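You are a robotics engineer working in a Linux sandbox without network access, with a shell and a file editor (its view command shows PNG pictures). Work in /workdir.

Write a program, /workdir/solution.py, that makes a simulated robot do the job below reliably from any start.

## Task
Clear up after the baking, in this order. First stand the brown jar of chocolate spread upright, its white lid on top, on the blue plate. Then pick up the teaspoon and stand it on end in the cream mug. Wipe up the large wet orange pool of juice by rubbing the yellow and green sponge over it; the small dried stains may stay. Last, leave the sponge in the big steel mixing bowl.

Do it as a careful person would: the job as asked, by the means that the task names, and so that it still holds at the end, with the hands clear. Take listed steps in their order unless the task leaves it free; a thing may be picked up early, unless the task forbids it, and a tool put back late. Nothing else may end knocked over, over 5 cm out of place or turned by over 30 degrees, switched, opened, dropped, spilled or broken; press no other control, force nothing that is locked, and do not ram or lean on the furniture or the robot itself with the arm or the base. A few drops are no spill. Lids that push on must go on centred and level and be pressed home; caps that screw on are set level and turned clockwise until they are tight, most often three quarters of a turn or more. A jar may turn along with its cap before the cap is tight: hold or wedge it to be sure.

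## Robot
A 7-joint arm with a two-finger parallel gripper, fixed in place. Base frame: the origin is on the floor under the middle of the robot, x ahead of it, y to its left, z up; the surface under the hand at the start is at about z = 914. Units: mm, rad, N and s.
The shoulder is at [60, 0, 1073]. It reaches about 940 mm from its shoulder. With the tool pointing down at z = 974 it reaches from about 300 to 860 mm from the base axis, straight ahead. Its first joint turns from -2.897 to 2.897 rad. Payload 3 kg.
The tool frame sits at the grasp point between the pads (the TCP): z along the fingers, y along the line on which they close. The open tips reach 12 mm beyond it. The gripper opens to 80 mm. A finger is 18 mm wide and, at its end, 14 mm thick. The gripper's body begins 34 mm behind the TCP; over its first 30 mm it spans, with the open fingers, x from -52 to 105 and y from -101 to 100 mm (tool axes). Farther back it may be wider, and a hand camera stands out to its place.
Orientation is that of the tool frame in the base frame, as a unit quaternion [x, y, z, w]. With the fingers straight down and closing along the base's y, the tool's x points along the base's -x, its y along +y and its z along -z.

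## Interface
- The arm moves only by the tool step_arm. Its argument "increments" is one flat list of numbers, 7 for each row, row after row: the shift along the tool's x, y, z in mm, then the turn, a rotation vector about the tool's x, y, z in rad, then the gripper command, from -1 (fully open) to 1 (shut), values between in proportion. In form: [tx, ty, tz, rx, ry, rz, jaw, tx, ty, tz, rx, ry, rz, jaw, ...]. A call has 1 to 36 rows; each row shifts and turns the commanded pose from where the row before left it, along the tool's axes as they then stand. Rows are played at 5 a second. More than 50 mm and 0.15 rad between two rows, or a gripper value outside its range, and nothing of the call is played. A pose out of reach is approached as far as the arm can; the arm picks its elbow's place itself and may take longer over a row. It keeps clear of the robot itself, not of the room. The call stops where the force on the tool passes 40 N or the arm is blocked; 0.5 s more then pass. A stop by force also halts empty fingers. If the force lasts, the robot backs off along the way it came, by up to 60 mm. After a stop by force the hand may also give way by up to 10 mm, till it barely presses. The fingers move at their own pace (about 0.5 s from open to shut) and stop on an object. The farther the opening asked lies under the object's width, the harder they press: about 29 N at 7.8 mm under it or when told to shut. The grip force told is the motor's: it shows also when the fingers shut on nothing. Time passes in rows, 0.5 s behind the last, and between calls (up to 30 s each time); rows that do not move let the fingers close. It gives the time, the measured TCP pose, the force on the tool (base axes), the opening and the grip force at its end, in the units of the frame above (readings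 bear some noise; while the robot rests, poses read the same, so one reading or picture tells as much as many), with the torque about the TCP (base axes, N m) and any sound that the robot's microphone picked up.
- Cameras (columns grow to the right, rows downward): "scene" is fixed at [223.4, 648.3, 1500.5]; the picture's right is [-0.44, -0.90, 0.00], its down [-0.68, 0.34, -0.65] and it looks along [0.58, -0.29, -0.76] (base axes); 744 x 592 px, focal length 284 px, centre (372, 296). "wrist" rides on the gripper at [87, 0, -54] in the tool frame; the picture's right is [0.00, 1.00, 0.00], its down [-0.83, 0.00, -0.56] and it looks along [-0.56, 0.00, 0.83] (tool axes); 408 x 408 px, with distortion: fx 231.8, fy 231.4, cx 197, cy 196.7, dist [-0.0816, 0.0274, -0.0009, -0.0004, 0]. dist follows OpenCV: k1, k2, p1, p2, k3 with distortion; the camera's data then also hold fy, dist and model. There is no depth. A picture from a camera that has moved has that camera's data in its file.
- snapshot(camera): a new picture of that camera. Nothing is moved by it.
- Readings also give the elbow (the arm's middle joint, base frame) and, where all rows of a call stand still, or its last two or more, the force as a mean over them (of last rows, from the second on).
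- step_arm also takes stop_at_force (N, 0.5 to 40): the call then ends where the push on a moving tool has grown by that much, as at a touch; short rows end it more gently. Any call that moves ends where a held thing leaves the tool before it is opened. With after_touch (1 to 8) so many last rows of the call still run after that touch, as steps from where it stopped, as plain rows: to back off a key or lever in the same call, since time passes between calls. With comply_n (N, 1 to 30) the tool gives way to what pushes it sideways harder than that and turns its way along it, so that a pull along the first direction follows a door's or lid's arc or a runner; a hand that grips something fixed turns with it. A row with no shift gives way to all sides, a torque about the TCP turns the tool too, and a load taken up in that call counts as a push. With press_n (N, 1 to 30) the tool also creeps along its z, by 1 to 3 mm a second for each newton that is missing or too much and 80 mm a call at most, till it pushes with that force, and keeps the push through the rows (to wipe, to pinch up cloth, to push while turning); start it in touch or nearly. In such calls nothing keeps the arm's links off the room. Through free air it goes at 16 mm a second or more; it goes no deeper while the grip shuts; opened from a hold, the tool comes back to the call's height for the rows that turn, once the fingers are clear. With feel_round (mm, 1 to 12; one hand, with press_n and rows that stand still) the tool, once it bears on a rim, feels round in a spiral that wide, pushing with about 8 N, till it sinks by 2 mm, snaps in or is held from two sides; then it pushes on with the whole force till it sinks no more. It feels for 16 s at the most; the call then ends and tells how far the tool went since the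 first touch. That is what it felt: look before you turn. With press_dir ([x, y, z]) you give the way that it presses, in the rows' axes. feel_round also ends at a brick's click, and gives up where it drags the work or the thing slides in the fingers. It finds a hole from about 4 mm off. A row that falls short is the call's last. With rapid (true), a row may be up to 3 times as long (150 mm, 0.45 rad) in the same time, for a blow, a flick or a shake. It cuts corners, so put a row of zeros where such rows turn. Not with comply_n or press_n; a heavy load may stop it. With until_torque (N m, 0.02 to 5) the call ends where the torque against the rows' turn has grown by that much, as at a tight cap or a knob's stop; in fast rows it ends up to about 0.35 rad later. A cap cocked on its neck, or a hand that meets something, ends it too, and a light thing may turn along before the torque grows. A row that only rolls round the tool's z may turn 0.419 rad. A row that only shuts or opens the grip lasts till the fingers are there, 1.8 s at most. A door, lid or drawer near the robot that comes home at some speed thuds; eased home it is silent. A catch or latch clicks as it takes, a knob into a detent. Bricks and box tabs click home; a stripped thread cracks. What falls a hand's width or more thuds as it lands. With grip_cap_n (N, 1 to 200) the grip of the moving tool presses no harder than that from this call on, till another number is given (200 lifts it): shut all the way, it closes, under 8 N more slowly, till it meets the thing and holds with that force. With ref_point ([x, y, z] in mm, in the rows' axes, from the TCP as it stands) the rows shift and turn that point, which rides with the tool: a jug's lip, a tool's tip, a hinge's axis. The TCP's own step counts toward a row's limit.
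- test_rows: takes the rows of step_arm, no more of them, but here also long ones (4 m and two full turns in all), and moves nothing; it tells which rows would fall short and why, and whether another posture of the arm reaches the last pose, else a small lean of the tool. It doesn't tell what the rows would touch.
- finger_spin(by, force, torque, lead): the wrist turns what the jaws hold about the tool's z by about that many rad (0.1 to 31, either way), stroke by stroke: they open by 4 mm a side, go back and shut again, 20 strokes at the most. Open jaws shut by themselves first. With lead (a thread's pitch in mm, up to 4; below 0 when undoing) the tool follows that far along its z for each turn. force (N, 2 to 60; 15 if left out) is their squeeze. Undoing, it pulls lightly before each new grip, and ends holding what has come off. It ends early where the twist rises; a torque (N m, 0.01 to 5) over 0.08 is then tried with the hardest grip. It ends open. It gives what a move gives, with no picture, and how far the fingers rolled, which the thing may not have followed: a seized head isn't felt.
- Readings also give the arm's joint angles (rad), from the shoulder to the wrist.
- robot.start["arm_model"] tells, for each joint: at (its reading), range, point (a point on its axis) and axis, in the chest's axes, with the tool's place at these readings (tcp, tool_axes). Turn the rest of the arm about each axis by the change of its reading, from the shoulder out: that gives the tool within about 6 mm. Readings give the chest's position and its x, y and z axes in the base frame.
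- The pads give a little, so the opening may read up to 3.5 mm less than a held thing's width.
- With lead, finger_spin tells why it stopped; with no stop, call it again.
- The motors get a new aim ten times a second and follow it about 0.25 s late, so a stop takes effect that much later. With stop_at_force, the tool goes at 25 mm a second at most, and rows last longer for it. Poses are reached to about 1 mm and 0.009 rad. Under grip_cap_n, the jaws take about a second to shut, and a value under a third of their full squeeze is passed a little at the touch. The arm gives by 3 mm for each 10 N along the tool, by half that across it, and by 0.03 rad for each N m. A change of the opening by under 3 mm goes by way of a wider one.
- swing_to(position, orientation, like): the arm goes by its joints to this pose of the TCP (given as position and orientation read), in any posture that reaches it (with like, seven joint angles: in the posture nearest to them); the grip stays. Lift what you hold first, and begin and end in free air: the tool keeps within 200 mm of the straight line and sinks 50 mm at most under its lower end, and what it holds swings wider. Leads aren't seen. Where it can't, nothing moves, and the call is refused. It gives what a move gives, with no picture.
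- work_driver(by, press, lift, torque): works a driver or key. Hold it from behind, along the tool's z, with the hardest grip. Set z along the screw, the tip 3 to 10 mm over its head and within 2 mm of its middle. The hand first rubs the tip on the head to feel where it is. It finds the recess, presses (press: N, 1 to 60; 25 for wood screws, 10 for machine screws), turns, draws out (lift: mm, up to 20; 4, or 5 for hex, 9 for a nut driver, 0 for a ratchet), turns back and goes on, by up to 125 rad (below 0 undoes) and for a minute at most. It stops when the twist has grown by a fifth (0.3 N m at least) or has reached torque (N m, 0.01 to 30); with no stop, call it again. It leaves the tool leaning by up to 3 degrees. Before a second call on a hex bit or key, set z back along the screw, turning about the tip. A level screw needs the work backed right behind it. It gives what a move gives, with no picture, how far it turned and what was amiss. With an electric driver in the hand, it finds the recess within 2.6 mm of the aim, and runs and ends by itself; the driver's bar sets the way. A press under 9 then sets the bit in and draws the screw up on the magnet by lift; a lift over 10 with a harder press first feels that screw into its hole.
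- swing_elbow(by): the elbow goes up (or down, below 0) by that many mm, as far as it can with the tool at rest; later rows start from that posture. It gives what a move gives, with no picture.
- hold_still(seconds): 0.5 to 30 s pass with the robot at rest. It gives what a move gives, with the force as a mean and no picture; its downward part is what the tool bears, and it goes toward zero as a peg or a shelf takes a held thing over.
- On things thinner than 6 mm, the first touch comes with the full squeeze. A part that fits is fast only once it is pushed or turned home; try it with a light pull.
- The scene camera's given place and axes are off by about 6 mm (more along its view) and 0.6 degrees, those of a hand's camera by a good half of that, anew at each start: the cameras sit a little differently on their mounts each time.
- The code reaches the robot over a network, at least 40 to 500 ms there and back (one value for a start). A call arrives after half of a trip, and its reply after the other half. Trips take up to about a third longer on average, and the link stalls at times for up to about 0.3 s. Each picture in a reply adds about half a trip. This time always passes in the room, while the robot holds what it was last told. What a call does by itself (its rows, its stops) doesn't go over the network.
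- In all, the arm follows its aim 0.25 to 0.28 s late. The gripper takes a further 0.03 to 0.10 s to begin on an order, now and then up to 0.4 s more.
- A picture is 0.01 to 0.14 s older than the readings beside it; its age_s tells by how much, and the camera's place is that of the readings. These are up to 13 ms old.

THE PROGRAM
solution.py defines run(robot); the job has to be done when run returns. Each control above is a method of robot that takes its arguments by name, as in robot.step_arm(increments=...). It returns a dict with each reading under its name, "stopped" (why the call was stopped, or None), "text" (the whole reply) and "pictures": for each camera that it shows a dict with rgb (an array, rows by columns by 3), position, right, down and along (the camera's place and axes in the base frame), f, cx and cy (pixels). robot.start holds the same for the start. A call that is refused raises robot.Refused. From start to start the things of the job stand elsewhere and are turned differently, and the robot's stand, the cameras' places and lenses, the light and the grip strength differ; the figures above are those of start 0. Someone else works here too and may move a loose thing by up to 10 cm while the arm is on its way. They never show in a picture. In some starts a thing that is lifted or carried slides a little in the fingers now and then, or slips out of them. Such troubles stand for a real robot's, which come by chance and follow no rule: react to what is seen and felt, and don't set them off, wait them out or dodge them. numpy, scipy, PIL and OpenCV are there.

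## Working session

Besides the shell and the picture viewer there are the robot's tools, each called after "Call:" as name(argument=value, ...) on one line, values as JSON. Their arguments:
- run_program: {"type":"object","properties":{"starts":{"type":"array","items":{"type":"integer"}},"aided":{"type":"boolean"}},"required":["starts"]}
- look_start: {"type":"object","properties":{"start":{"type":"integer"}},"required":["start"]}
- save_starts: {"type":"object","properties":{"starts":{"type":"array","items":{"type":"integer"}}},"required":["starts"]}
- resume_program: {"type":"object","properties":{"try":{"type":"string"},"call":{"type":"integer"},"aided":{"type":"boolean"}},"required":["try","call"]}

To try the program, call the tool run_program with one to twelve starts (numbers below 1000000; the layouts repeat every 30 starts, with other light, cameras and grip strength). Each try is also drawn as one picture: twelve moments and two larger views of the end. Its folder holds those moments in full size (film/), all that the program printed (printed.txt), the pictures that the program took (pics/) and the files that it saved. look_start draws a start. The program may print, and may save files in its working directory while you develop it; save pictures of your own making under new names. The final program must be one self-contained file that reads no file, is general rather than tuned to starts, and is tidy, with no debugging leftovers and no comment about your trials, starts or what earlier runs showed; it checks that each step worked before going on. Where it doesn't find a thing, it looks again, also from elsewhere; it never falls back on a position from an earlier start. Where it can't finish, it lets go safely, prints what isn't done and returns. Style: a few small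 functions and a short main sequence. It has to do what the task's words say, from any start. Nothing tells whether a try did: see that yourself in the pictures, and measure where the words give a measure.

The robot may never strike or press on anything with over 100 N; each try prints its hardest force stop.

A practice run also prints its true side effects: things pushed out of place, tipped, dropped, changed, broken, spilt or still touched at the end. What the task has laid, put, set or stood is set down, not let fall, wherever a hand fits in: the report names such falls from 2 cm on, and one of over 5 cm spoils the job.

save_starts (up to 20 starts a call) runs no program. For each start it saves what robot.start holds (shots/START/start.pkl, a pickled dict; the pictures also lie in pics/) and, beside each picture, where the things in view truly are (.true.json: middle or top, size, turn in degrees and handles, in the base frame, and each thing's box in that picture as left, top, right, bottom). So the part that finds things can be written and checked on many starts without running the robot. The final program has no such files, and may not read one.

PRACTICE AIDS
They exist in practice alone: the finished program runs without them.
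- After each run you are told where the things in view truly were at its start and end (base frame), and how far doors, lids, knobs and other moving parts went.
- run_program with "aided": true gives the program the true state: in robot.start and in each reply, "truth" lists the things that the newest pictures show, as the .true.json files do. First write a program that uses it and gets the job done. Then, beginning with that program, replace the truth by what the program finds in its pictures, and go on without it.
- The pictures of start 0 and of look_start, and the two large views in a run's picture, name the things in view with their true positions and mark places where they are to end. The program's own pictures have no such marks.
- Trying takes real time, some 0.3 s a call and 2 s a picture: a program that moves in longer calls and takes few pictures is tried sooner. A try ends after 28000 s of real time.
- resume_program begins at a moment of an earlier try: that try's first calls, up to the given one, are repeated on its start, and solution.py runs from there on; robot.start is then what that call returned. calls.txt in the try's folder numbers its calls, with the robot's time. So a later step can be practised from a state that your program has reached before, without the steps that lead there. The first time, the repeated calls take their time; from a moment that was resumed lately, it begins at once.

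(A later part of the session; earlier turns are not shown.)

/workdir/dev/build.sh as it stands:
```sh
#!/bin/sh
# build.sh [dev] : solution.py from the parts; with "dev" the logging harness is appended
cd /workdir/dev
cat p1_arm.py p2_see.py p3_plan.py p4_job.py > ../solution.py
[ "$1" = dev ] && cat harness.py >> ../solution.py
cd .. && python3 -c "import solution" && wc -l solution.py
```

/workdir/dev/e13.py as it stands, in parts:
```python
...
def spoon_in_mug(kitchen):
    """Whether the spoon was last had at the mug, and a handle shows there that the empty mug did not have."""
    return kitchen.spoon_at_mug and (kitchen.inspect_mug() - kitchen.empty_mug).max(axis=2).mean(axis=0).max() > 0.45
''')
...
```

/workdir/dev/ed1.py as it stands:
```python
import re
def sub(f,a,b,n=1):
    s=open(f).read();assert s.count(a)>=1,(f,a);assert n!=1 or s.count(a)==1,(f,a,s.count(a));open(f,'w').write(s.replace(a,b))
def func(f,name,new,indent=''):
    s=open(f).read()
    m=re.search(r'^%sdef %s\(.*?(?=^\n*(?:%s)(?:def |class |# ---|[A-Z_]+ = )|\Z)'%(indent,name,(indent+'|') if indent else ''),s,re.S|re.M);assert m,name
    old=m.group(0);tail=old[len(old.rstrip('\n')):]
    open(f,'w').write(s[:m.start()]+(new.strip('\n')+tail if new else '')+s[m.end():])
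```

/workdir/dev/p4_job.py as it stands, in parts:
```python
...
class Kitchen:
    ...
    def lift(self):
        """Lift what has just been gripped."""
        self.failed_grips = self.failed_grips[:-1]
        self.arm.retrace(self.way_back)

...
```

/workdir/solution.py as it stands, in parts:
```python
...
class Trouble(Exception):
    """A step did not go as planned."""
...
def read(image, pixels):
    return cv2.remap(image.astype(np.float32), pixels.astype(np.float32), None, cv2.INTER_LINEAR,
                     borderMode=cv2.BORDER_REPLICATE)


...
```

Call:
run_program(starts=[375,376,377,378,379,380,381,382,383,384,385,386], aided=true)

```text
start 375: the program ran to its end; ended at 326 s after 157 calls; force stops 0; side effects: none; picture: runs/034_start375/film.png
truly, at the start (base frame, mm): choc spread jar middle [523.0, 212.0, 973.0], turned -45.0 degrees; side plate middle [701.0, -59.0, 924.0], turned 33.0 degrees; teaspoon middle [537.0, 438.0, 921.0], turned -50.0 degrees; mug middle [635.0, 587.0, 961.0], turned 25.0 degrees; sponge middle [460.0, 576.0, 930.0]; steel mixing bowl middle [523.0, 212.0, 976.0], turned -45.0 degrees; lid middle [523.0, 212.0, 1021.0], turned -45.0 degrees
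truly, at the end (base frame, mm): choc spread jar middle [701.0, -61.0, 975.0], turned -75.0 degrees; side plate middle [701.0, -59.0, 924.0], turned 33.0 degrees; teaspoon middle [635.0, 594.0, 985.0], turned -137.0 degrees; mug middle [635.0, 587.0, 961.0], turned 25.0 degrees; sponge middle [526.0, 210.0, 934.0]; steel mixing bowl middle [523.0, 212.0, 976.0], turned -45.0 degrees; side plate middle [721.0, 354.0, 924.0], turned -45.0 degrees
truly, parts that move: coffee drawer slides from 0 (shut) to 380 (open) mm: 0 at the start, 0 to 0 on the way, 0 at the end; utensil drawer slides from 0 (shut) to 380 (open) mm: 0 at the start, 0 to 0 on the way, 0 at the end; degreaser trigger turns from 0 (shut) to 22 (open) degrees: -0 at the start, -0 to -0 on the way, -0 at the end
All done.
t 325.2 calls 157

start 376: the program ran to its end; ended at 320 s after 157 calls; force stops 0; side effects: none; picture: runs/034_start376/film.png
truly, at the start (base frame, mm): choc spread jar middle [417.0, 318.0, 973.0], turned -45.0 degrees; side plate middle [637.0, 16.0, 924.0], turned -45.0 degrees; teaspoon middle [321.0, 559.0, 921.0], turned 152.0 degrees; mug middle [595.0, 721.0, 961.0], turned 66.0 degrees; sponge middle [320.0, 706.0, 930.0]; steel mixing bowl middle [417.0, 318.0, 976.0], turned -45.0 degrees; lid middle [417.0, 318.0, 1021.0], turned -45.0 degrees
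truly, at the end (base frame, mm): choc spread jar middle [638.0, 16.0, 975.0], turned -85.0 degrees; side plate middle [637.0, 16.0, 924.0], turned -45.0 degrees; teaspoon middle [601.0, 722.0, 985.0], turned -120.0 degrees; mug middle [595.0, 721.0, 961.0], turned 66.0 degrees; sponge middle [419.0, 320.0, 934.0]; steel mixing bowl middle [417.0, 318.0, 976.0], turned -45.0 degrees; side plate middle [615.0, 460.0, 924.0], turned -45.0 degrees
truly, parts that move: coffee drawer slides from 0 (shut) to 380 (open) mm: 0 at the start, 0 to 0 on the way, 0 at the end; degreaser trigger turns from 0 (shut) to 22 (open) degrees: -0 at the start, -0 to -0 on the way, -0 at the end
All done.
t 319.6 calls 157

start 377: the program ran to its end; ended at 275 s after 145 calls; force stops 0; side effects: none; picture: runs/034_start377/film.png
truly, at the start (base frame, mm): choc spread jar middle [470.0, -220.0, 973.0], turned -90.0 degrees; side plate middle [468.0, -533.0, 924.0], turned 15.0 degrees; teaspoon middle [582.0, 0.0, 921.0], turned -94.0 degrees; mug middle [829.0, 83.0, 961.0], turned -175.0 degrees; sponge middle [675.0, 126.0, 930.0]; steel mixing bowl middle [470.0, -220.0, 976.0], turned -90.0 degrees; can lid middle [680.0, 340.0, 1024.0], turned -90.0 degrees; pod jar lid middle [640.0, 440.0, 1028.0], turned -28.0 degrees; coffee pod middle [615.0, 255.0, 936.0], turned -90.0 degrees
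truly, at the end (base frame, mm): choc spread jar middle [468.0, -533.0, 975.0], turned -115.0 degrees; side plate middle [468.0, -533.0, 924.0], turned 15.0 degrees; teaspoon middle [870.0, 90.0, 986.0], turned -166.0 degrees; mug middle [829.0, 83.0, 961.0], turned -175.0 degrees; sponge middle [470.0, -219.0, 934.0]; steel mixing bowl middle [470.0, -220.0, 976.0], turned -90.0 degrees; lid middle [468.0, -533.0, 1024.0], turned -115.0 degrees; side plate middle [710.0, -260.0, 924.0], turned -90.0 degrees
truly, parts that move: coffee drawer slides from 0 (shut) to 380 (open) mm: 0 at the start, 0 to 0 on the way, 0 at the end; utensil drawer slides from 0 (shut) to 380 (open) mm: 0 at the start, 0 to 0 on the way, 0 at the end; degreaser trigger turns from 0 (shut) to 22 (open) degrees: -0 at the start, -0 to -0 on the way, -0 at the end
All done.
t 274.4 calls 145

start 378: the program ran to its end; ended at 323 s after 193 calls; force stops 0; side effects: none; picture: runs/034_start378/film.png
truly, at the start (base frame, mm): choc spread jar middle [453.0, 212.0, 973.0], turned -45.0 degrees; side plate middle [669.0, -45.0, 924.0], turned -158.0 degrees; teaspoon middle [450.0, 489.0, 921.0], turned -151.0 degrees; mug middle [534.0, 644.0, 961.0], turned -17.0 degrees; sponge middle [312.0, 544.0, 930.0]; steel mixing bowl middle [453.0, 212.0, 976.0], turned -45.0 degrees; can lid middle [205.0, 757.0, 1024.0], turned -45.0 degrees; coffee pod middle [219.0, 651.0, 936.0], turned -45.0 degrees; pod jar lid middle [106.0, 799.0, 1028.0], turned 17.0 degrees; food can middle [205.0, 757.0, 968.0], turned -45.0 degrees; coffee pod middle [272.0, 704.0, 936.0], turned -5.0 degrees
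truly, at the end (base frame, mm): choc spread jar middle [669.0, -46.0, 975.0], turned -78.0 degrees; side plate middle [669.0, -45.0, 924.0], turned -158.0 degrees; teaspoon middle [530.0, 668.0, 985.0], turned -125.0 degrees; mug middle [534.0, 644.0, 961.0], turned -17.0 degrees; sponge middle [455.0, 212.0, 934.0]; steel mixing bowl middle [453.0, 212.0, 976.0], turned -45.0 degrees; side plate middle [651.0, 354.0, 924.0], turned -45.0 degrees
truly, parts that move: utensil drawer slides from 0 (shut) to 380 (open) mm: 0 at the start, 0 to 0 on the way, 0 at the end; coffee drawer slides from 0 (shut) to 380 (open) mm: 0 at the start, 0 to 0 on the way, 0 at the end; degreaser trigger turns from 0 (shut) to 22 (open) degrees: -0 at the start, -0 to -0 on the way, -0 at the end
stand_spoon_in_mug: the arm stopped in a swing (the held thing left the tool; the commanded pose is now the measured one)
All done.
t 323.0 calls 193

start 379: the program ran to its end; ended at 241 s after 139 calls; force stops 0; side effects: none; picture: runs/034_start379/film.png
truly, at the start (base frame, mm): choc spread jar middle [523.0, 212.0, 973.0], turned -45.0 degrees; side plate middle [742.0, -31.0, 924.0], turned -153.0 degrees; teaspoon middle [430.0, 560.0, 921.0], turned 6.0 degrees; mug middle [595.0, 608.0, 961.0], turned -159.0 degrees; sponge middle [224.0, 541.0, 930.0]; steel mixing bowl middle [523.0, 212.0, 976.0], turned -45.0 degrees; lid middle [523.0, 212.0, 1021.0], turned -45.0 degrees
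truly, at the end (base frame, mm): choc spread jar middle [743.0, -30.0, 975.0], turned -72.0 degrees; side plate middle [742.0, -31.0, 924.0], turned -153.0 degrees; teaspoon middle [632.0, 627.0, 986.0], turned -138.0 degrees; mug middle [595.0, 608.0, 961.0], turned -159.0 degrees; sponge middle [526.0, 214.0, 934.0]; steel mixing bowl middle [523.0, 212.0, 976.0], turned -45.0 degrees; lid middle [743.0, -30.0, 1024.0], turned -72.0 degrees; side plate middle [721.0, 354.0, 924.0], turned -45.0 degrees
truly, parts that move: coffee drawer slides from 0 (shut) to 380 (open) mm: 0 at the start, 0 to 0 on the way, 0 at the end; utensil drawer slides from 0 (shut) to 380 (open) mm: 0 at the start, 0 to 0 on the way, 0 at the end; degreaser trigger turns from 0 (shut) to 22 (open) degrees: -0 at the start, -0 to -0 on the way, -0 at the end
All done.
t 240.8 calls 139

start 380: the program ran to its end; ended at 416 s after 246 calls; force stops 0; side effects: none; picture: runs/034_start380/film.png
truly, at the start (base frame, mm): choc spread jar middle [346.0, 318.0, 973.0], turned -45.0 degrees; side plate middle [572.0, 80.0, 924.0], turned 24.0 degrees; teaspoon middle [247.0, 622.0, 921.0], turned 99.0 degrees; mug middle [564.0, 721.0, 961.0], turned -73.0 degrees; sponge middle [78.0, 658.0, 930.0]; steel mixing bowl middle [346.0, 318.0, 976.0], turned -45.0 degrees; lid middle [346.0, 318.0, 1021.0], turned -45.0 degrees
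truly, at the end (base frame, mm): choc spread jar middle [576.0, 80.0, 975.0], turned -84.0 degrees; side plate middle [572.0, 80.0, 924.0], turned 24.0 degrees; teaspoon middle [572.0, 755.0, 984.0], turned -122.0 degrees; mug middle [564.0, 721.0, 961.0], turned -73.0 degrees; sponge middle [347.0, 319.0, 934.0]; steel mixing bowl middle [346.0, 318.0, 976.0], turned -45.0 degrees; side plate middle [544.0, 460.0, 924.0], turned -45.0 degrees
truly, parts that move: coffee drawer slides from 0 (shut) to 380 (open) mm: 0 at the start, 0 to 0 on the way, 0 at the end; degreaser trigger turns from 0 (shut) to 22 (open) degrees: -0 at the start, -0 to -0 on the way, -0 at the end; utensil drawer slides from 0 (shut) to 380 (open) mm: 0 at the start, 0 to 0 on the way, 0 at the end
stand_spoon_in_mug: the arm stopped on its way (stopped in row 7: the held thing left the tool; the commanded pose is now the measured one)
stand_spoon_in_mug: the arm stopped on its way (stopped in row 8: the held thing left the tool; the commanded pose is now the measured one)
All done.
t 415.9 calls 246

start 381: the program ran to its end; ended at 339 s after 170 calls; force stops 0; side effects: none; picture: runs/034_start381/film.png
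truly, at the start (base frame, mm): choc spread jar middle [453.0, 141.0, 973.0], turned -45.0 degrees; side plate middle [662.0, -148.0, 924.0], turned -119.0 degrees; teaspoon middle [363.0, 402.0, 921.0], turned 29.0 degrees; mug middle [545.0, 500.0, 961.0], turned 54.0 degrees; sponge middle [385.0, 590.0, 930.0]; steel mixing bowl middle [453.0, 141.0, 976.0], turned -45.0 degrees; lid middle [453.0, 141.0, 1021.0], turned -45.0 degrees; coffee pod middle [219.0, 580.0, 936.0], turned -45.0 degrees; can lid middle [205.0, 686.0, 1024.0], turned -45.0 degrees; coffee pod middle [272.0, 633.0, 936.0], turned -5.0 degrees
truly, at the end (base frame, mm): choc spread jar middle [662.0, -150.0, 975.0], turned -79.0 degrees; side plate middle [662.0, -148.0, 924.0], turned -119.0 degrees; teaspoon middle [549.0, 499.0, 984.0], turned -133.0 degrees; mug middle [545.0, 500.0, 961.0], turned 54.0 degrees; sponge middle [456.0, 141.0, 934.0]; steel mixing bowl middle [453.0, 141.0, 976.0], turned -45.0 degrees; side plate middle [651.0, 283.0, 924.0], turned -45.0 degrees; lid middle [662.0, -150.0, 1024.0], turned -79.0 degrees
truly, parts that move: utensil drawer slides from 0 (shut) to 380 (open) mm: 0 at the start, 0 to 0 on the way, 0 at the end; coffee drawer slides from 0 (shut) to 380 (open) mm: 0 at the start, 0 to 0 on the way, 0 at the end; degreaser trigger turns from 0 (shut) to 22 (open) degrees: -0 at the start, -0 to -0 on the way, -0 at the end
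stand_spoon_in_mug: the spoon is no longer under the hand
All done.
t 338.5 calls 170

start 382: the program ran to its end; ended at 483 s after 281 calls; force stops 0; side effects: none; picture: runs/034_start382/film.png
truly, at the start (base frame, mm): choc spread jar middle [559.0, 177.0, 973.0], turned -45.0 degrees; side plate middle [855.0, -165.0, 924.0], turned -116.0 degrees; teaspoon middle [525.0, 425.0, 921.0], turned 65.0 degrees; mug middle [646.0, 571.0, 961.0], turned -57.0 degrees; sponge middle [448.0, 581.0, 930.0]; steel mixing bowl middle [559.0, 177.0, 976.0], turned -45.0 degrees; lid middle [559.0, 177.0, 1021.0], turned -45.0 degrees
truly, at the end (base frame, mm): choc spread jar middle [854.0, -167.0, 975.0], turned -76.0 degrees; side plate middle [855.0, -165.0, 924.0], turned -116.0 degrees; teaspoon middle [621.0, 564.0, 988.0], turned 49.0 degrees; mug middle [646.0, 571.0, 961.0], turned -56.0 degrees; sponge middle [560.0, 176.0, 934.0]; steel mixing bowl middle [559.0, 177.0, 976.0], turned -45.0 degrees; side plate middle [757.0, 318.0, 924.0], turned -45.0 degrees
truly, parts that move: degreaser trigger turns from 0 (shut) to 22 (open) degrees: -0 at the start, -0 to -0 on the way, -0 at the end
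stand_spoon_in_mug: the arm stopped on its way (stopped in row 11: the held thing left the tool; the commanded pose is now the measured one)
stand_spoon_in_mug: the arm stopped on its way (stopped in row 15: the held thing left the tool; the commanded pose is now the measured one)
stand_spoon_in_mug: the arm stopped on its way (stopped in row 7: the held thing left the tool; the commanded pose is now the measured one)
stand_spoon_in_mug: the spoon is not where it was
All done.
t 482.4 calls 281

start 383: the program ran to its end; ended at 306 s after 153 calls; force stops 0; side effects: none; picture: runs/034_start383/film.png
truly, at the start (base frame, mm): choc spread jar middle [320.0, 470.0, 973.0], turned 0.0 degrees; side plate middle [690.0, 403.0, 924.0], turned 99.0 degrees; teaspoon middle [72.0, 744.0, 921.0], turned -113.0 degrees; mug middle [158.0, 880.0, 961.0], turned 167.0 degrees; sponge middle [19.0, 587.0, 930.0]; steel mixing bowl middle [320.0, 470.0, 976.0], turned 0.0 degrees; lid middle [320.0, 470.0, 1021.0], turned 0.0 degrees
truly, at the end (base frame, mm): choc spread jar middle [690.0, 404.0, 975.0], turned -28.0 degrees; side plate middle [690.0, 403.0, 924.0], turned 99.0 degrees; teaspoon middle [178.0, 899.0, 985.0], turned -82.0 degrees; mug middle [158.0, 880.0, 961.0], turned 167.0 degrees; sponge middle [322.0, 473.0, 934.0]; steel mixing bowl middle [320.0, 470.0, 976.0], turned 0.0 degrees; side plate middle [360.0, 710.0, 924.0], turned 0.0 degrees; lid middle [690.0, 404.0, 1024.0], turned -28.0 degrees
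truly, parts that move: degreaser trigger turns from 0 (shut) to 22 (open) degrees: -0 at the start, -0 to -0 on the way, -0 at the end
All done.
t 305.2 calls 153

start 384: the program ran to its end; ended at 397 s after 222 calls; force stops 0; side effects: none; picture: runs/034_start384/film.png
truly, at the start (base frame, mm): choc spread jar middle [470.0, -220.0, 973.0], turned -90.0 degrees; side plate middle [463.0, -597.0, 924.0], turned 67.0 degrees; teaspoon middle [641.0, 18.0, 921.0], turned 154.0 degrees; mug middle [820.0, -10.0, 961.0], turned 114.0 degrees; sponge middle [508.0, 210.0, 930.0]; steel mixing bowl middle [470.0, -220.0, 976.0], turned -90.0 degrees; lid middle [470.0, -220.0, 1021.0], turned -90.0 degrees
truly, at the end (base frame, mm): choc spread jar middle [463.0, -599.0, 975.0], turned -117.0 degrees; side plate middle [463.0, -597.0, 924.0], turned 67.0 degrees; teaspoon middle [849.0, -33.0, 986.0], turned 164.0 degrees; mug middle [820.0, -10.0, 961.0], turned 114.0 degrees; sponge middle [472.0, -223.0, 934.0]; steel mixing bowl middle [470.0, -220.0, 976.0], turned -90.0 degrees; side plate middle [710.0, -260.0, 924.0], turned -90.0 degrees; lid middle [463.0, -599.0, 1024.0], turned -117.0 degrees
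truly, parts that move: degreaser trigger turns from 0 (shut) to 22 (open) degrees: -0 at the start, -0 to -0 on the way, -0 at the end
stand_spoon_in_mug: the arm stopped on its way (stopped in row 1: the held thing left the tool; the commanded pose is now the measured one)
All done.
t 396.8 calls 222

start 385: the program ran to its end; ended at 239 s after 151 calls; force stops 0; side effects: none; picture: runs/034_start385/film.png
truly, at the start (base frame, mm): choc spread jar middle [470.0, -270.0, 973.0], turned -90.0 degrees; side plate middle [440.0, -736.0, 924.0], turned 65.0 degrees; teaspoon middle [619.0, -91.0, 921.0], turned -162.0 degrees; mug middle [870.0, -127.0, 961.0], turned -82.0 degrees; sponge middle [627.0, 50.0, 930.0]; steel mixing bowl middle [470.0, -270.0, 976.0], turned -90.0 degrees; lid middle [470.0, -270.0, 1021.0], turned -90.0 degrees
truly, at the end (base frame, mm): choc spread jar middle [441.0, -734.0, 975.0], turned -119.0 degrees; side plate middle [440.0, -736.0, 924.0], turned 65.0 degrees; teaspoon middle [887.0, -115.0, 984.0], turned 172.0 degrees; mug middle [870.0, -127.0, 961.0], turned -81.0 degrees; sponge middle [470.0, -271.0, 934.0]; steel mixing bowl middle [470.0, -270.0, 976.0], turned -90.0 degrees; side plate middle [710.0, -310.0, 924.0], turned -90.0 degrees
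truly, parts that move: utensil drawer slides from 0 (shut) to 380 (open) mm: 0 at the start, 0 to 0 on the way, 0 at the end; degreaser trigger turns from 0 (shut) to 22 (open) degrees: -0 at the start, -0 to -0 on the way, -0 at the end
stand_spoon_in_mug: the spoon is no longer under the hand
All done.
t 238.4 calls 151

start 386: the program ran to its end; ended at 278 s after 156 calls; force stops 0; side effects: none; picture: runs/034_start386/film.png
truly, at the start (base frame, mm): choc spread jar middle [523.0, 142.0, 973.0], turned -45.0 degrees; side plate middle [682.0, -117.0, 924.0], turned -139.0 degrees; teaspoon middle [562.0, 403.0, 921.0], turned 61.0 degrees; mug middle [543.0, 555.0, 961.0], turned 9.0 degrees; sponge middle [363.0, 489.0, 930.0]; steel mixing bowl middle [523.0, 142.0, 976.0], turned -45.0 degrees; lid middle [523.0, 142.0, 1021.0], turned -45.0 degrees
truly, at the end (base frame, mm): choc spread jar middle [683.0, -118.0, 975.0], turned -73.0 degrees; side plate middle [682.0, -117.0, 924.0], turned -139.0 degrees; teaspoon middle [542.0, 565.0, 984.0], turned -135.0 degrees; mug middle [543.0, 555.0, 961.0], turned 9.0 degrees; sponge middle [524.0, 141.0, 934.0]; steel mixing bowl middle [523.0, 142.0, 976.0], turned -45.0 degrees; lid middle [683.0, -118.0, 1024.0], turned -73.0 degrees; side plate middle [721.0, 283.0, 924.0], turned -45.0 degrees
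truly, parts that move: coffee drawer slides from 0 (shut) to 380 (open) mm: 0 at the start, 0 to 0 on the way, 0 at the end; degreaser trigger turns from 0 (shut) to 22 (open) degrees: -0 at the start, -0 to -0 on the way, -0 at the end; utensil drawer slides from 0 (shut) to 380 (open) mm: 0 at the start, 0 to 0 on the way, 0 at the end
All done.
t 277.4 calls 156
```

```bash
cd /workdir; mkdir -p dev/old/v6 && cp dev/p[1-4]_*.py dev/harness.py dev/old/v6/; for d in runs/034_*; do echo $d $(grep -h "HANDLE" $d/spy.txt | awk '{print $3"/"$NF}') $(grep -h "locate bowl\|match bowl" $d/spy.txt | tail -2| grep -o "score [0-9.]*") mug $(grep -h "locate mug n=1" $d/spy.txt | grep -o "score [0-9.]*" | sort | head -1) pool $(grep -h "locate pool n=1" $d/spy.txt | grep -o "score [0-9.]*" | sort | head -1) held $(grep -h "fit_held_spoon side 0" $d/spy.txt | grep -o "score [0-9.]*" | sort | head -1) lid $(grep -h "fit_lid" $d/spy.txt | grep -o "agreed [0-9.]*" | sort | head -1); done | sed 's/score //g; s/runs.034_start//'; grep -h "thud\|force" runs/034_*/spy.txt | grep -v "held thing" | cut -c1-60,100-220 | head
```

```text
375 0.74/985.0 0.49 0.43 mug 0.53 pool 0.78 held 0.54 lid agreed 0.99
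376 0.66/985.0 0.48 0.46 mug 0.56 pool 0.77 held 0.64 lid agreed 0.99
377 0.73/986.0 0.46 0.44 mug 0.47 pool 0.76 held 0.67 lid agreed 1.00
378 0.70/985.0 0.46 0.43 mug 0.56 pool 0.75 held 0.61 lid agreed 0.99
379 0.77/986.0 0.46 0.46 mug 0.56 pool 0.75 held 0.67 lid agreed 1.00
380 0.65/984.0 0.47 0.41 mug 0.48 pool 0.77 held 0.66 lid agreed 0.99
381 0.78/984.0 0.46 0.43 mug 0.54 pool 0.76 held 0.56 lid agreed 1.00
382 0.73/988.0 0.49 0.47 mug 0.54 pool 0.78 held 0.73 lid agreed 0.98
383 0.61/985.0 0.50 0.47 mug 0.54 pool 0.76 held 0.69 lid agreed 1.00
384 0.80/986.0 0.45 0.45 mug 0.56 pool 0.74 held 0.62 lid agreed 0.98
385 0.72/984.0 0.43 0.44 mug 0.52 pool 0.74 held 0.51 lid agreed 1.00
386 0.66/984.0 0.42 0.42 mug 0.51 pool 0.75 held 0.65 lid agreed 1.00
102 step_ 149.2 [285, 612, 1036] F [0.9, -0.4, -0.4] w 0.1 13.1] heard: thud @ move travel shift_spoon stand_spoon_in_mug
```

```bash
cd /workdir && ls -d runs/0[123]* | wc -l; grep -H "left the tool" runs/0*/spy.txt | grep -v TROUBLE | grep "jar" | sed 's/ F \[[^]]*\]//; s/ q \[[^]]*\]//; s/; the commanded.*@/ @/; s/runs.//; s/.spy.txt:/ /' | cut -c1-170; echo; grep -H "left the tool" runs/0[123]*/spy.txt | grep -v TROUBLE | grep -c "spoon"; grep -H "left the tool" runs/0[123]*/spy.txt | grep -v TROUBLE | grep "sponge\|wipe" | sed 's/ F \[[^]]*\]//; s/ q \[[^]]*\]//; s/; the commanded.*@/ @/; s/runs.//; s/.spy.txt:/ /' | cut -c1-170
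```

```text
159
008_start101 19 step_ 27.4 [487, 176, 1150] w 0.1 14.6 stopped in row 6: the held thing left the tool @ move back_out grip_jar stand_jar_on_plate
009_start102 19 step_ 25.5 [415, 177, 1144] w 0.0 19.6 stopped in row 6: the held thing left the tool @ move back_out grip_jar stand_jar_on_plate
013_start127 19 step_ 23.9 [522, 141, 1157] w 0.0 17.8 stopped in row 6: the held thing left the tool @ move back_out grip_jar stand_jar_on_plate
013_start127 40 step_ 54.9 [524, 128, 1151] w 0.1 15.9 stopped in row 6: the held thing left the tool @ move back_out grip_jar stand_jar_on_plate
014_start133 19 step_ 28.8 [489, 177, 1158] w 0.1 15.7 stopped in row 6: the held thing left the tool @ move back_out grip_jar stand_jar_on_plate
016_start141 21 step_ 29.5 [452, 141, 1158] w 0.0 30.9 stopped in row 6: the held thing left the tool @ move back_out grip_jar stand_jar_on_plate
016_start141 42 step_ 61.0 [455, 123, 1157] w 0.0 31.1 stopped in row 6: the held thing left the tool @ move back_out grip_jar stand_jar_on_plate
023_start262 19 step_ 34.3 [559, 177, 1158] w 0.3 16.5 stopped in row 6: the held thing left the tool @ move back_out grip_jar stand_jar_on_plate
024_start320 19 step_ 26.1 [346, 318, 1158] w 0.0 26.7 stopped in row 6: the held thing left the tool @ move back_out grip_jar stand_jar_on_plate
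025_start334 20 step_ 26.7 [486, 176, 1148] w 0.0 25.1 stopped in row 6: the held thing left the tool @ move back_out grip_jar stand_jar_on_plate
026_start341 22 step_ 31.9 [488, 177, 1157] w 0.0 32.2 heard: thud stopped in row 6: the held thing left the tool @ move retrace grip_jar stand_jar_on_plate
026_start348 20 step_ 27.9 [451, 214, 1157] w 0.0 33.1 stopped in row 6: the held thing left the tool @ move retrace grip_jar stand_jar_on_plate
026_start349 20 step_ 24.4 [522, 213, 1158] w 0.0 34.6 stopped in row 6: the held thing left the tool @ move retrace grip_jar stand_jar_on_plate
026_start349 42 step_ 56.4 [523, 208, 1157] w 0.2 34.1 stopped in row 6: the held thing left the tool @ move retrace grip_jar stand_jar_on_plate
027_start341 22 step_ 30.6 [488, 176, 1144] w 0.0 32.2 stopped in row 6: the held thing left the tool @ move retrace grip_jar stand_jar_on_plate
027_start354 20 step_ 23.9 [470, -221, 1158] w 0.0 16.5 stopped in row 6: the held thing left the tool @ move retrace grip_jar stand_jar_on_plate
030_start368 20 step_ 26.8 [422, -169, 1158] w 0.1 25.0 stopped in row 6: the held thing left the tool @ move retrace grip_jar stand_jar_on_plate
030_start368 42 step_ 60.0 [428, -162, 1158] w 0.1 24.8 stopped in row 6: the held thing left the tool @ move retrace grip_jar stand_jar_on_plate

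61
010_start114 98 step_ 168.9 [508, 210, 936] w 39.2 7.4 stopped in row 3: the held thing left the tool @ grip hold_sponge wipe_pool
010_start116 376 step_ 610.7 [371, 386, 937] w 38.5 8.1 stopped in row 3: the held thing left the tool @ grip hold_sponge wipe_pool
010_start116 377 step_ 611.9 [371, 386, 937] w 38.5 7.6 stopped in row 3: the held thing left the tool @ grip hold_sponge wipe_pool
010_start116 378 step_ 613.1 [371, 384, 983] w 38.5 7.6 stopped in row 4: the held thing left the tool @ move back_out lift hold_sponge wipe_pool
010_start116 393 step_ 634.0 [374, 386, 1045] w 38.7 7.8 stopped in row 6: the held thing left the tool @ move back_out lift hold_sponge wipe_pool
010_start116 407 step_ 651.7 [377, 394, 937] w 39.0 7.4 stopped in row 3: the held thing left the tool @ grip hold_sponge wipe_pool
010_start116 410 step_ 658.1 [336, 343, 1214] w 38.5 7.8 stopped in row 7: the held thing left the tool @ move travel rub wipe_pool
010_start116 412 step_ 660.7 [336, 342, 1212] w 38.9 7.2 stopped in row 3: the held thing left the tool @ move travel rub wipe_pool
010_start116 414 step_ 663.1 [338, 343, 1212] w 39.0 7.4 stopped in row 2: the held thing left the tool @ move travel rub wipe_pool
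010_start116 416 step_ 665.5 [341, 348, 1208] w 39.0 6.7 stopped in row 2: the held thing left the tool @ move travel rub wipe_pool
010_start116 418 step_ 667.9 [342, 349, 1206] w 39.0 7.2 stopped in row 2: the held thing left the tool @ move travel rub wipe_pool
010_start116 420 step_ 670.3 [342, 349, 1205] w 39.0 7.8 stopped in row 3: the held thing left the tool @ move travel rub wipe_pool
010_start116 422 step_ 672.8 [345, 353, 1202] w 39.0 7.9 stopped in row 2: the held thing left the tool @ move travel rub wipe_pool
010_start116 424 step_ 675.1 [345, 354, 1202] w 39.0 7.3 stopped in row 2: the held thing left the tool @ move travel rub wipe_pool
010_start116 426 step_ 677.6 [346, 356, 1200] w 39.0 7.4 stopped in row 3: the held thing left the tool @ move travel rub wipe_pool
010_start116 428 step_ 680.2 [353, 365, 1190] w 39.0 7.4 stopped in row 2: the held thing left the tool @ move travel rub wipe_pool
010_start117 92 step_ 146.9 [388, 506, 938] w 40.5 6.2 stopped in row 3: the held thing left the tool @ grip hold_sponge wipe_pool
010_start117 93 step_ 147.8 [388, 506, 938] w 41.0 5.6 stopped in row 2: the held thing left the tool @ grip hold_sponge wipe_pool
010_start117 94 step_ 148.7 [388, 506, 942] w 33.9 9.3 stopped in row 2: the held thing left the tool @ move back_out lift hold_sponge wipe_pool
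010_start117 113 step_ 178.2 [386, 506, 993] w 40.5 6.0 stopped in row 5: the held thing left the tool @ move back_out lift hold_sponge wipe_pool
010_start39 132 step_ 204.9 [370, 534, 936] w 37.3 8.3 stopped in row 3: the held thing left the tool @ grip hold_sponge wipe_pool
010_start39 199 step_ 352.1 [364, 525, 938] w 40.5 6.9 stopped in row 3: the held thing left the tool @ grip hold_sponge wipe_pool
```

```bash
cd /workdir && sh dev/build.sh && awk 'length>120{print FILENAME": "FNR": "length}' solution.py; grep -n "truth\|open(\|pickle\|start [0-9]\|TODO" solution.py; python3 - <<'E'
import ast,re,collections
src=open('/workdir/solution.py').read();tree=ast.parse(src)
names=collections.Counter(n.id for n in ast.walk(tree) if isinstance(n,ast.Name) and isinstance(n.ctx,ast.Load))
attrs=collections.Counter(n.attr for n in ast.walk(tree) if isinstance(n,ast.Attribute) and isinstance(n.ctx,ast.Load))
for n in tree.body:
    if isinstance(n,(ast.FunctionDef,ast.ClassDef)) and not names[n.name]: print('unused',n.name)
    if isinstance(n,ast.ClassDef):
        for m in n.body:
            if isinstance(m,ast.FunctionDef) and not attrs[m.name] and m.name!='__init__': print('unused method',m.name)
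    if isinstance(n,ast.Assign):
        for t in ast.walk(n):
            if isinstance(t,ast.Name) and isinstance(t.ctx,ast.Store) and not names[t.id]: print('unused const',t.id)
    if isinstance(n,(ast.Import,ast.ImportFrom)):
        for a in n.names:
            if not names[a.asname or a.name]: print('unused import',a.name)
L=[]
for f in ast.walk(tree):
    if isinstance(f,ast.FunctionDef):
        L.append((f.end_lineno-f.lineno+1,f.name))
        st={n.id for n in ast.walk(f) if isinstance(n,ast.Name) and isinstance(n.ctx,ast.Store)}|{a.arg for a in f.args.args}
        ld={n.id for n in ast.walk(f) if isinstance(n,ast.Name) and isinstance(n.ctx,ast.Load)}
        if st-ld-{'_','self'}: print('unused local',f.name,st-ld-{'_','self'})
print(sorted(L)[::-1][:8],len(L))
E
sed -n '/^def survey/,$p' /dev/null; sed -n '/    def inspect_mug/,/    def obstacles/p;/^def grip_spoon/,/^def shift_spoon/p;/^def spoon_in_mug/,/^def wipe_pool/p' solution.py
```

```text
1189 solution.py
unused run
[(26, 'grip_spoon'), (23, 'reach_for'), (23, 'grip_jar'), (22, 'match'), (22, 'lower_spoon'), (19, 'standing_points'), (19, 'stand_spoon_in_mug'), (18, 'hold_sponge')] 115
    def inspect_mug(self):
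        """The scores of all handles that might stick out of the mug, in looks from three sides."""
        return np.array([handle_scores(*self.find(MUG, aside)) for aside in (100, -100, 0)])

    def survey(self):
        """Look over the work place, for the things and for the clutter between them."""
        sponge = self.find(SPONGE)[0]
        views, centre = self.sweep(bearing(0.65 * sponge + 0.35 * self.places.get("bowl", sponge)))
        for thing in (SPOON, MUG, POOL):
            self.see(thing._replace(least=0.85 * thing.least), views, centre, 400)
        for thing in (POOL, BOWL, MUG):
            if thing.name not in self.places or thing is MUG:
                self.find(thing)
        if self.empty_mug is None:
            self.empty_mug = self.inspect_mug().clip(0)
        points = standing_points(views, centre)
        known = sponge_gaps(sponge, points) < np.where(points[:, 2] > SPONGE.z + 4, 12, 34)
        for name, radius in (("mug", MUG_RADIUS + 24), ("bowl", BOWL_RADIUS + 24)):
            known |= apart(points.T, self.places[name]) < radius
        self.clutter = points[~known]
        self.spots, self.border = bare_counter(views, centre, self.places.get("spoon"))

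    def obstacles(self, for_spoon, handle=MUG_HANDLE):
def grip_spoon(kitchen):
    """Pick the spoon up; gives the grip, and whether it can stand the spoon in the mug."""
    arm = kitchen.arm
    spoon, view = kitchen.find(SPOON)
    del kitchen.places["spoon"]
    kitchen.spoon_at_mug = False
    kitchen.see(SPONGE, [view], kitchen.places["sponge"])
    mug, points = kitchen.places["mug"], kitchen.obstacles(True)
    direct = grips_to_stand(spoon, mug, points)
    grips = direct or grips_to_shift(spoon, mug, points)
    if not grips:
        points = kitchen.obstacles(True, MUG_RADIUS)
        grips = grips_to_shift(spoon, mug, points)
    if not grips:
        kitchen.drag(lane_to_free_spoon(spoon, kitchen.spots, kitchen.border, points), COUNTER + 22, 0, points)
        raise Trouble("the spoon first had to be drawn out of a tight place")
    grip = kitchen.reach_for(SPOON, spoon, grips)
    if not arm.touch_down(grip.way[-1]):
        raise Trouble("the fingertips did not touch down beside the spoon")
    for opening in np.arange(grip.opening - 10, 10, -10):
        arm.grip(opening)
    if not 1 < arm.grip(0, grip_cap_n=22) < 11 or arm.state["grasp_force"] < 7:
        arm.release(grip.opening)
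        raise Trouble("the fingers did not get the spoon's handle")
    kitchen.lift()
    return grip, bool(direct)


def shift_spoon(kitchen, grip):
def spoon_in_mug(kitchen):
    """Whether the spoon was last had at the mug, and a handle shows there that the empty mug did not have."""
    return kitchen.spoon_at_mug and (kitchen.inspect_mug() - kitchen.empty_mug).max(axis=2).mean(axis=0).max() > 0.5


def stand_spoon_in_mug(kitchen):
    arm = kitchen.arm
    if spoon_in_mug(kitchen):
        return
    kitchen.survey()
    for _ in range(3):
        grip, direct = grip_spoon(kitchen)
        if direct:
            break
        shift_spoon(kitchen, grip)
    else:
        raise Trouble("no grip was found from which the spoon can be stood up")
    if not any(lower_spoon(kitchen, grip.tip, grip.axis) for _ in range(3)):
        raise Trouble("the spoon did not go into the mug")
    arm.grip(30)
    arm.move(shifted(arm.pose, -70 * axes(arm.pose)[:, 2]), step=15)
    arm.move(shifted(arm.pose, 60 * UP))
    if not spoon_in_mug(kitchen):
        raise Trouble("the spoon's handle is not seen over the mug")


def hold_sponge(kitchen):
    """Pick the sponge up; from a tight place the fingertips first draw it out by its back."""
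    arm = kitchen.arm
    if arm.holds():
        return
    for _ in range(3):
        sponge, points = kitchen.find(SPONGE)[0], kitchen.obstacles(False)
        grips = sponge_grips(sponge, points)
        if grips and grips[0].room >= ENOUGH_ROOM:
            break
        kitchen.places["sponge"] = sponge + sponge_shift(sponge, kitchen.places["pool"], points)
        kitchen.drag(np.linspace(sponge, kitchen.places["sponge"], 4), SPONGE.z + 10, 16, points)
    grip = kitchen.reach_for(SPONGE, sponge, grips)
    arm.feel(grip.way[-1], 5)
    arm.grip(0, grip_cap_n=11)
    kitchen.lift()
    if not arm.holds():
        raise Trouble("the fingers did not get the sponge")


def wipe_pool(kitchen):
```

```bash
cd /workdir/dev && cat > e18.py <<'E'
from ed1 import *
sub('p4_job.py','''    del kitchen.places["spoon"]
    kitchen.spoon_at_mug = False
''','''    del kitchen.places["spoon"]
''')
sub('p4_job.py','''        raise Trouble("the fingers did not get the spoon's handle")
    kitchen.lift()
''','''        raise Trouble("the fingers did not get the spoon's handle")
    kitchen.spoon_at_mug = False
    kitchen.lift()
''')
sub('p4_job.py','.mean(axis=0).max() > 0.5','.mean(axis=0).max() > 0.45')
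E
python3 e18.py; sh build.sh; awk 'length>120' ../solution.py; tail -5 ../solution.py; md5sum ../solution.py; cp ../solution.py old/final_a.py
```

```text
1189 solution.py
    kitchen = Kitchen(robot)
    steps = [stand_jar_on_plate, stand_spoon_in_mug, wipe_pool, leave_sponge_in_bowl]
    while steps and persist(kitchen, steps[0]):
        steps.pop(0)
    print("Not done: " + ", ".join(step.__name__.replace("_", " ") for step in steps) if steps else "All done.")
a3c41e9dff8169f544696bad1e11024c  ../solution.py
```

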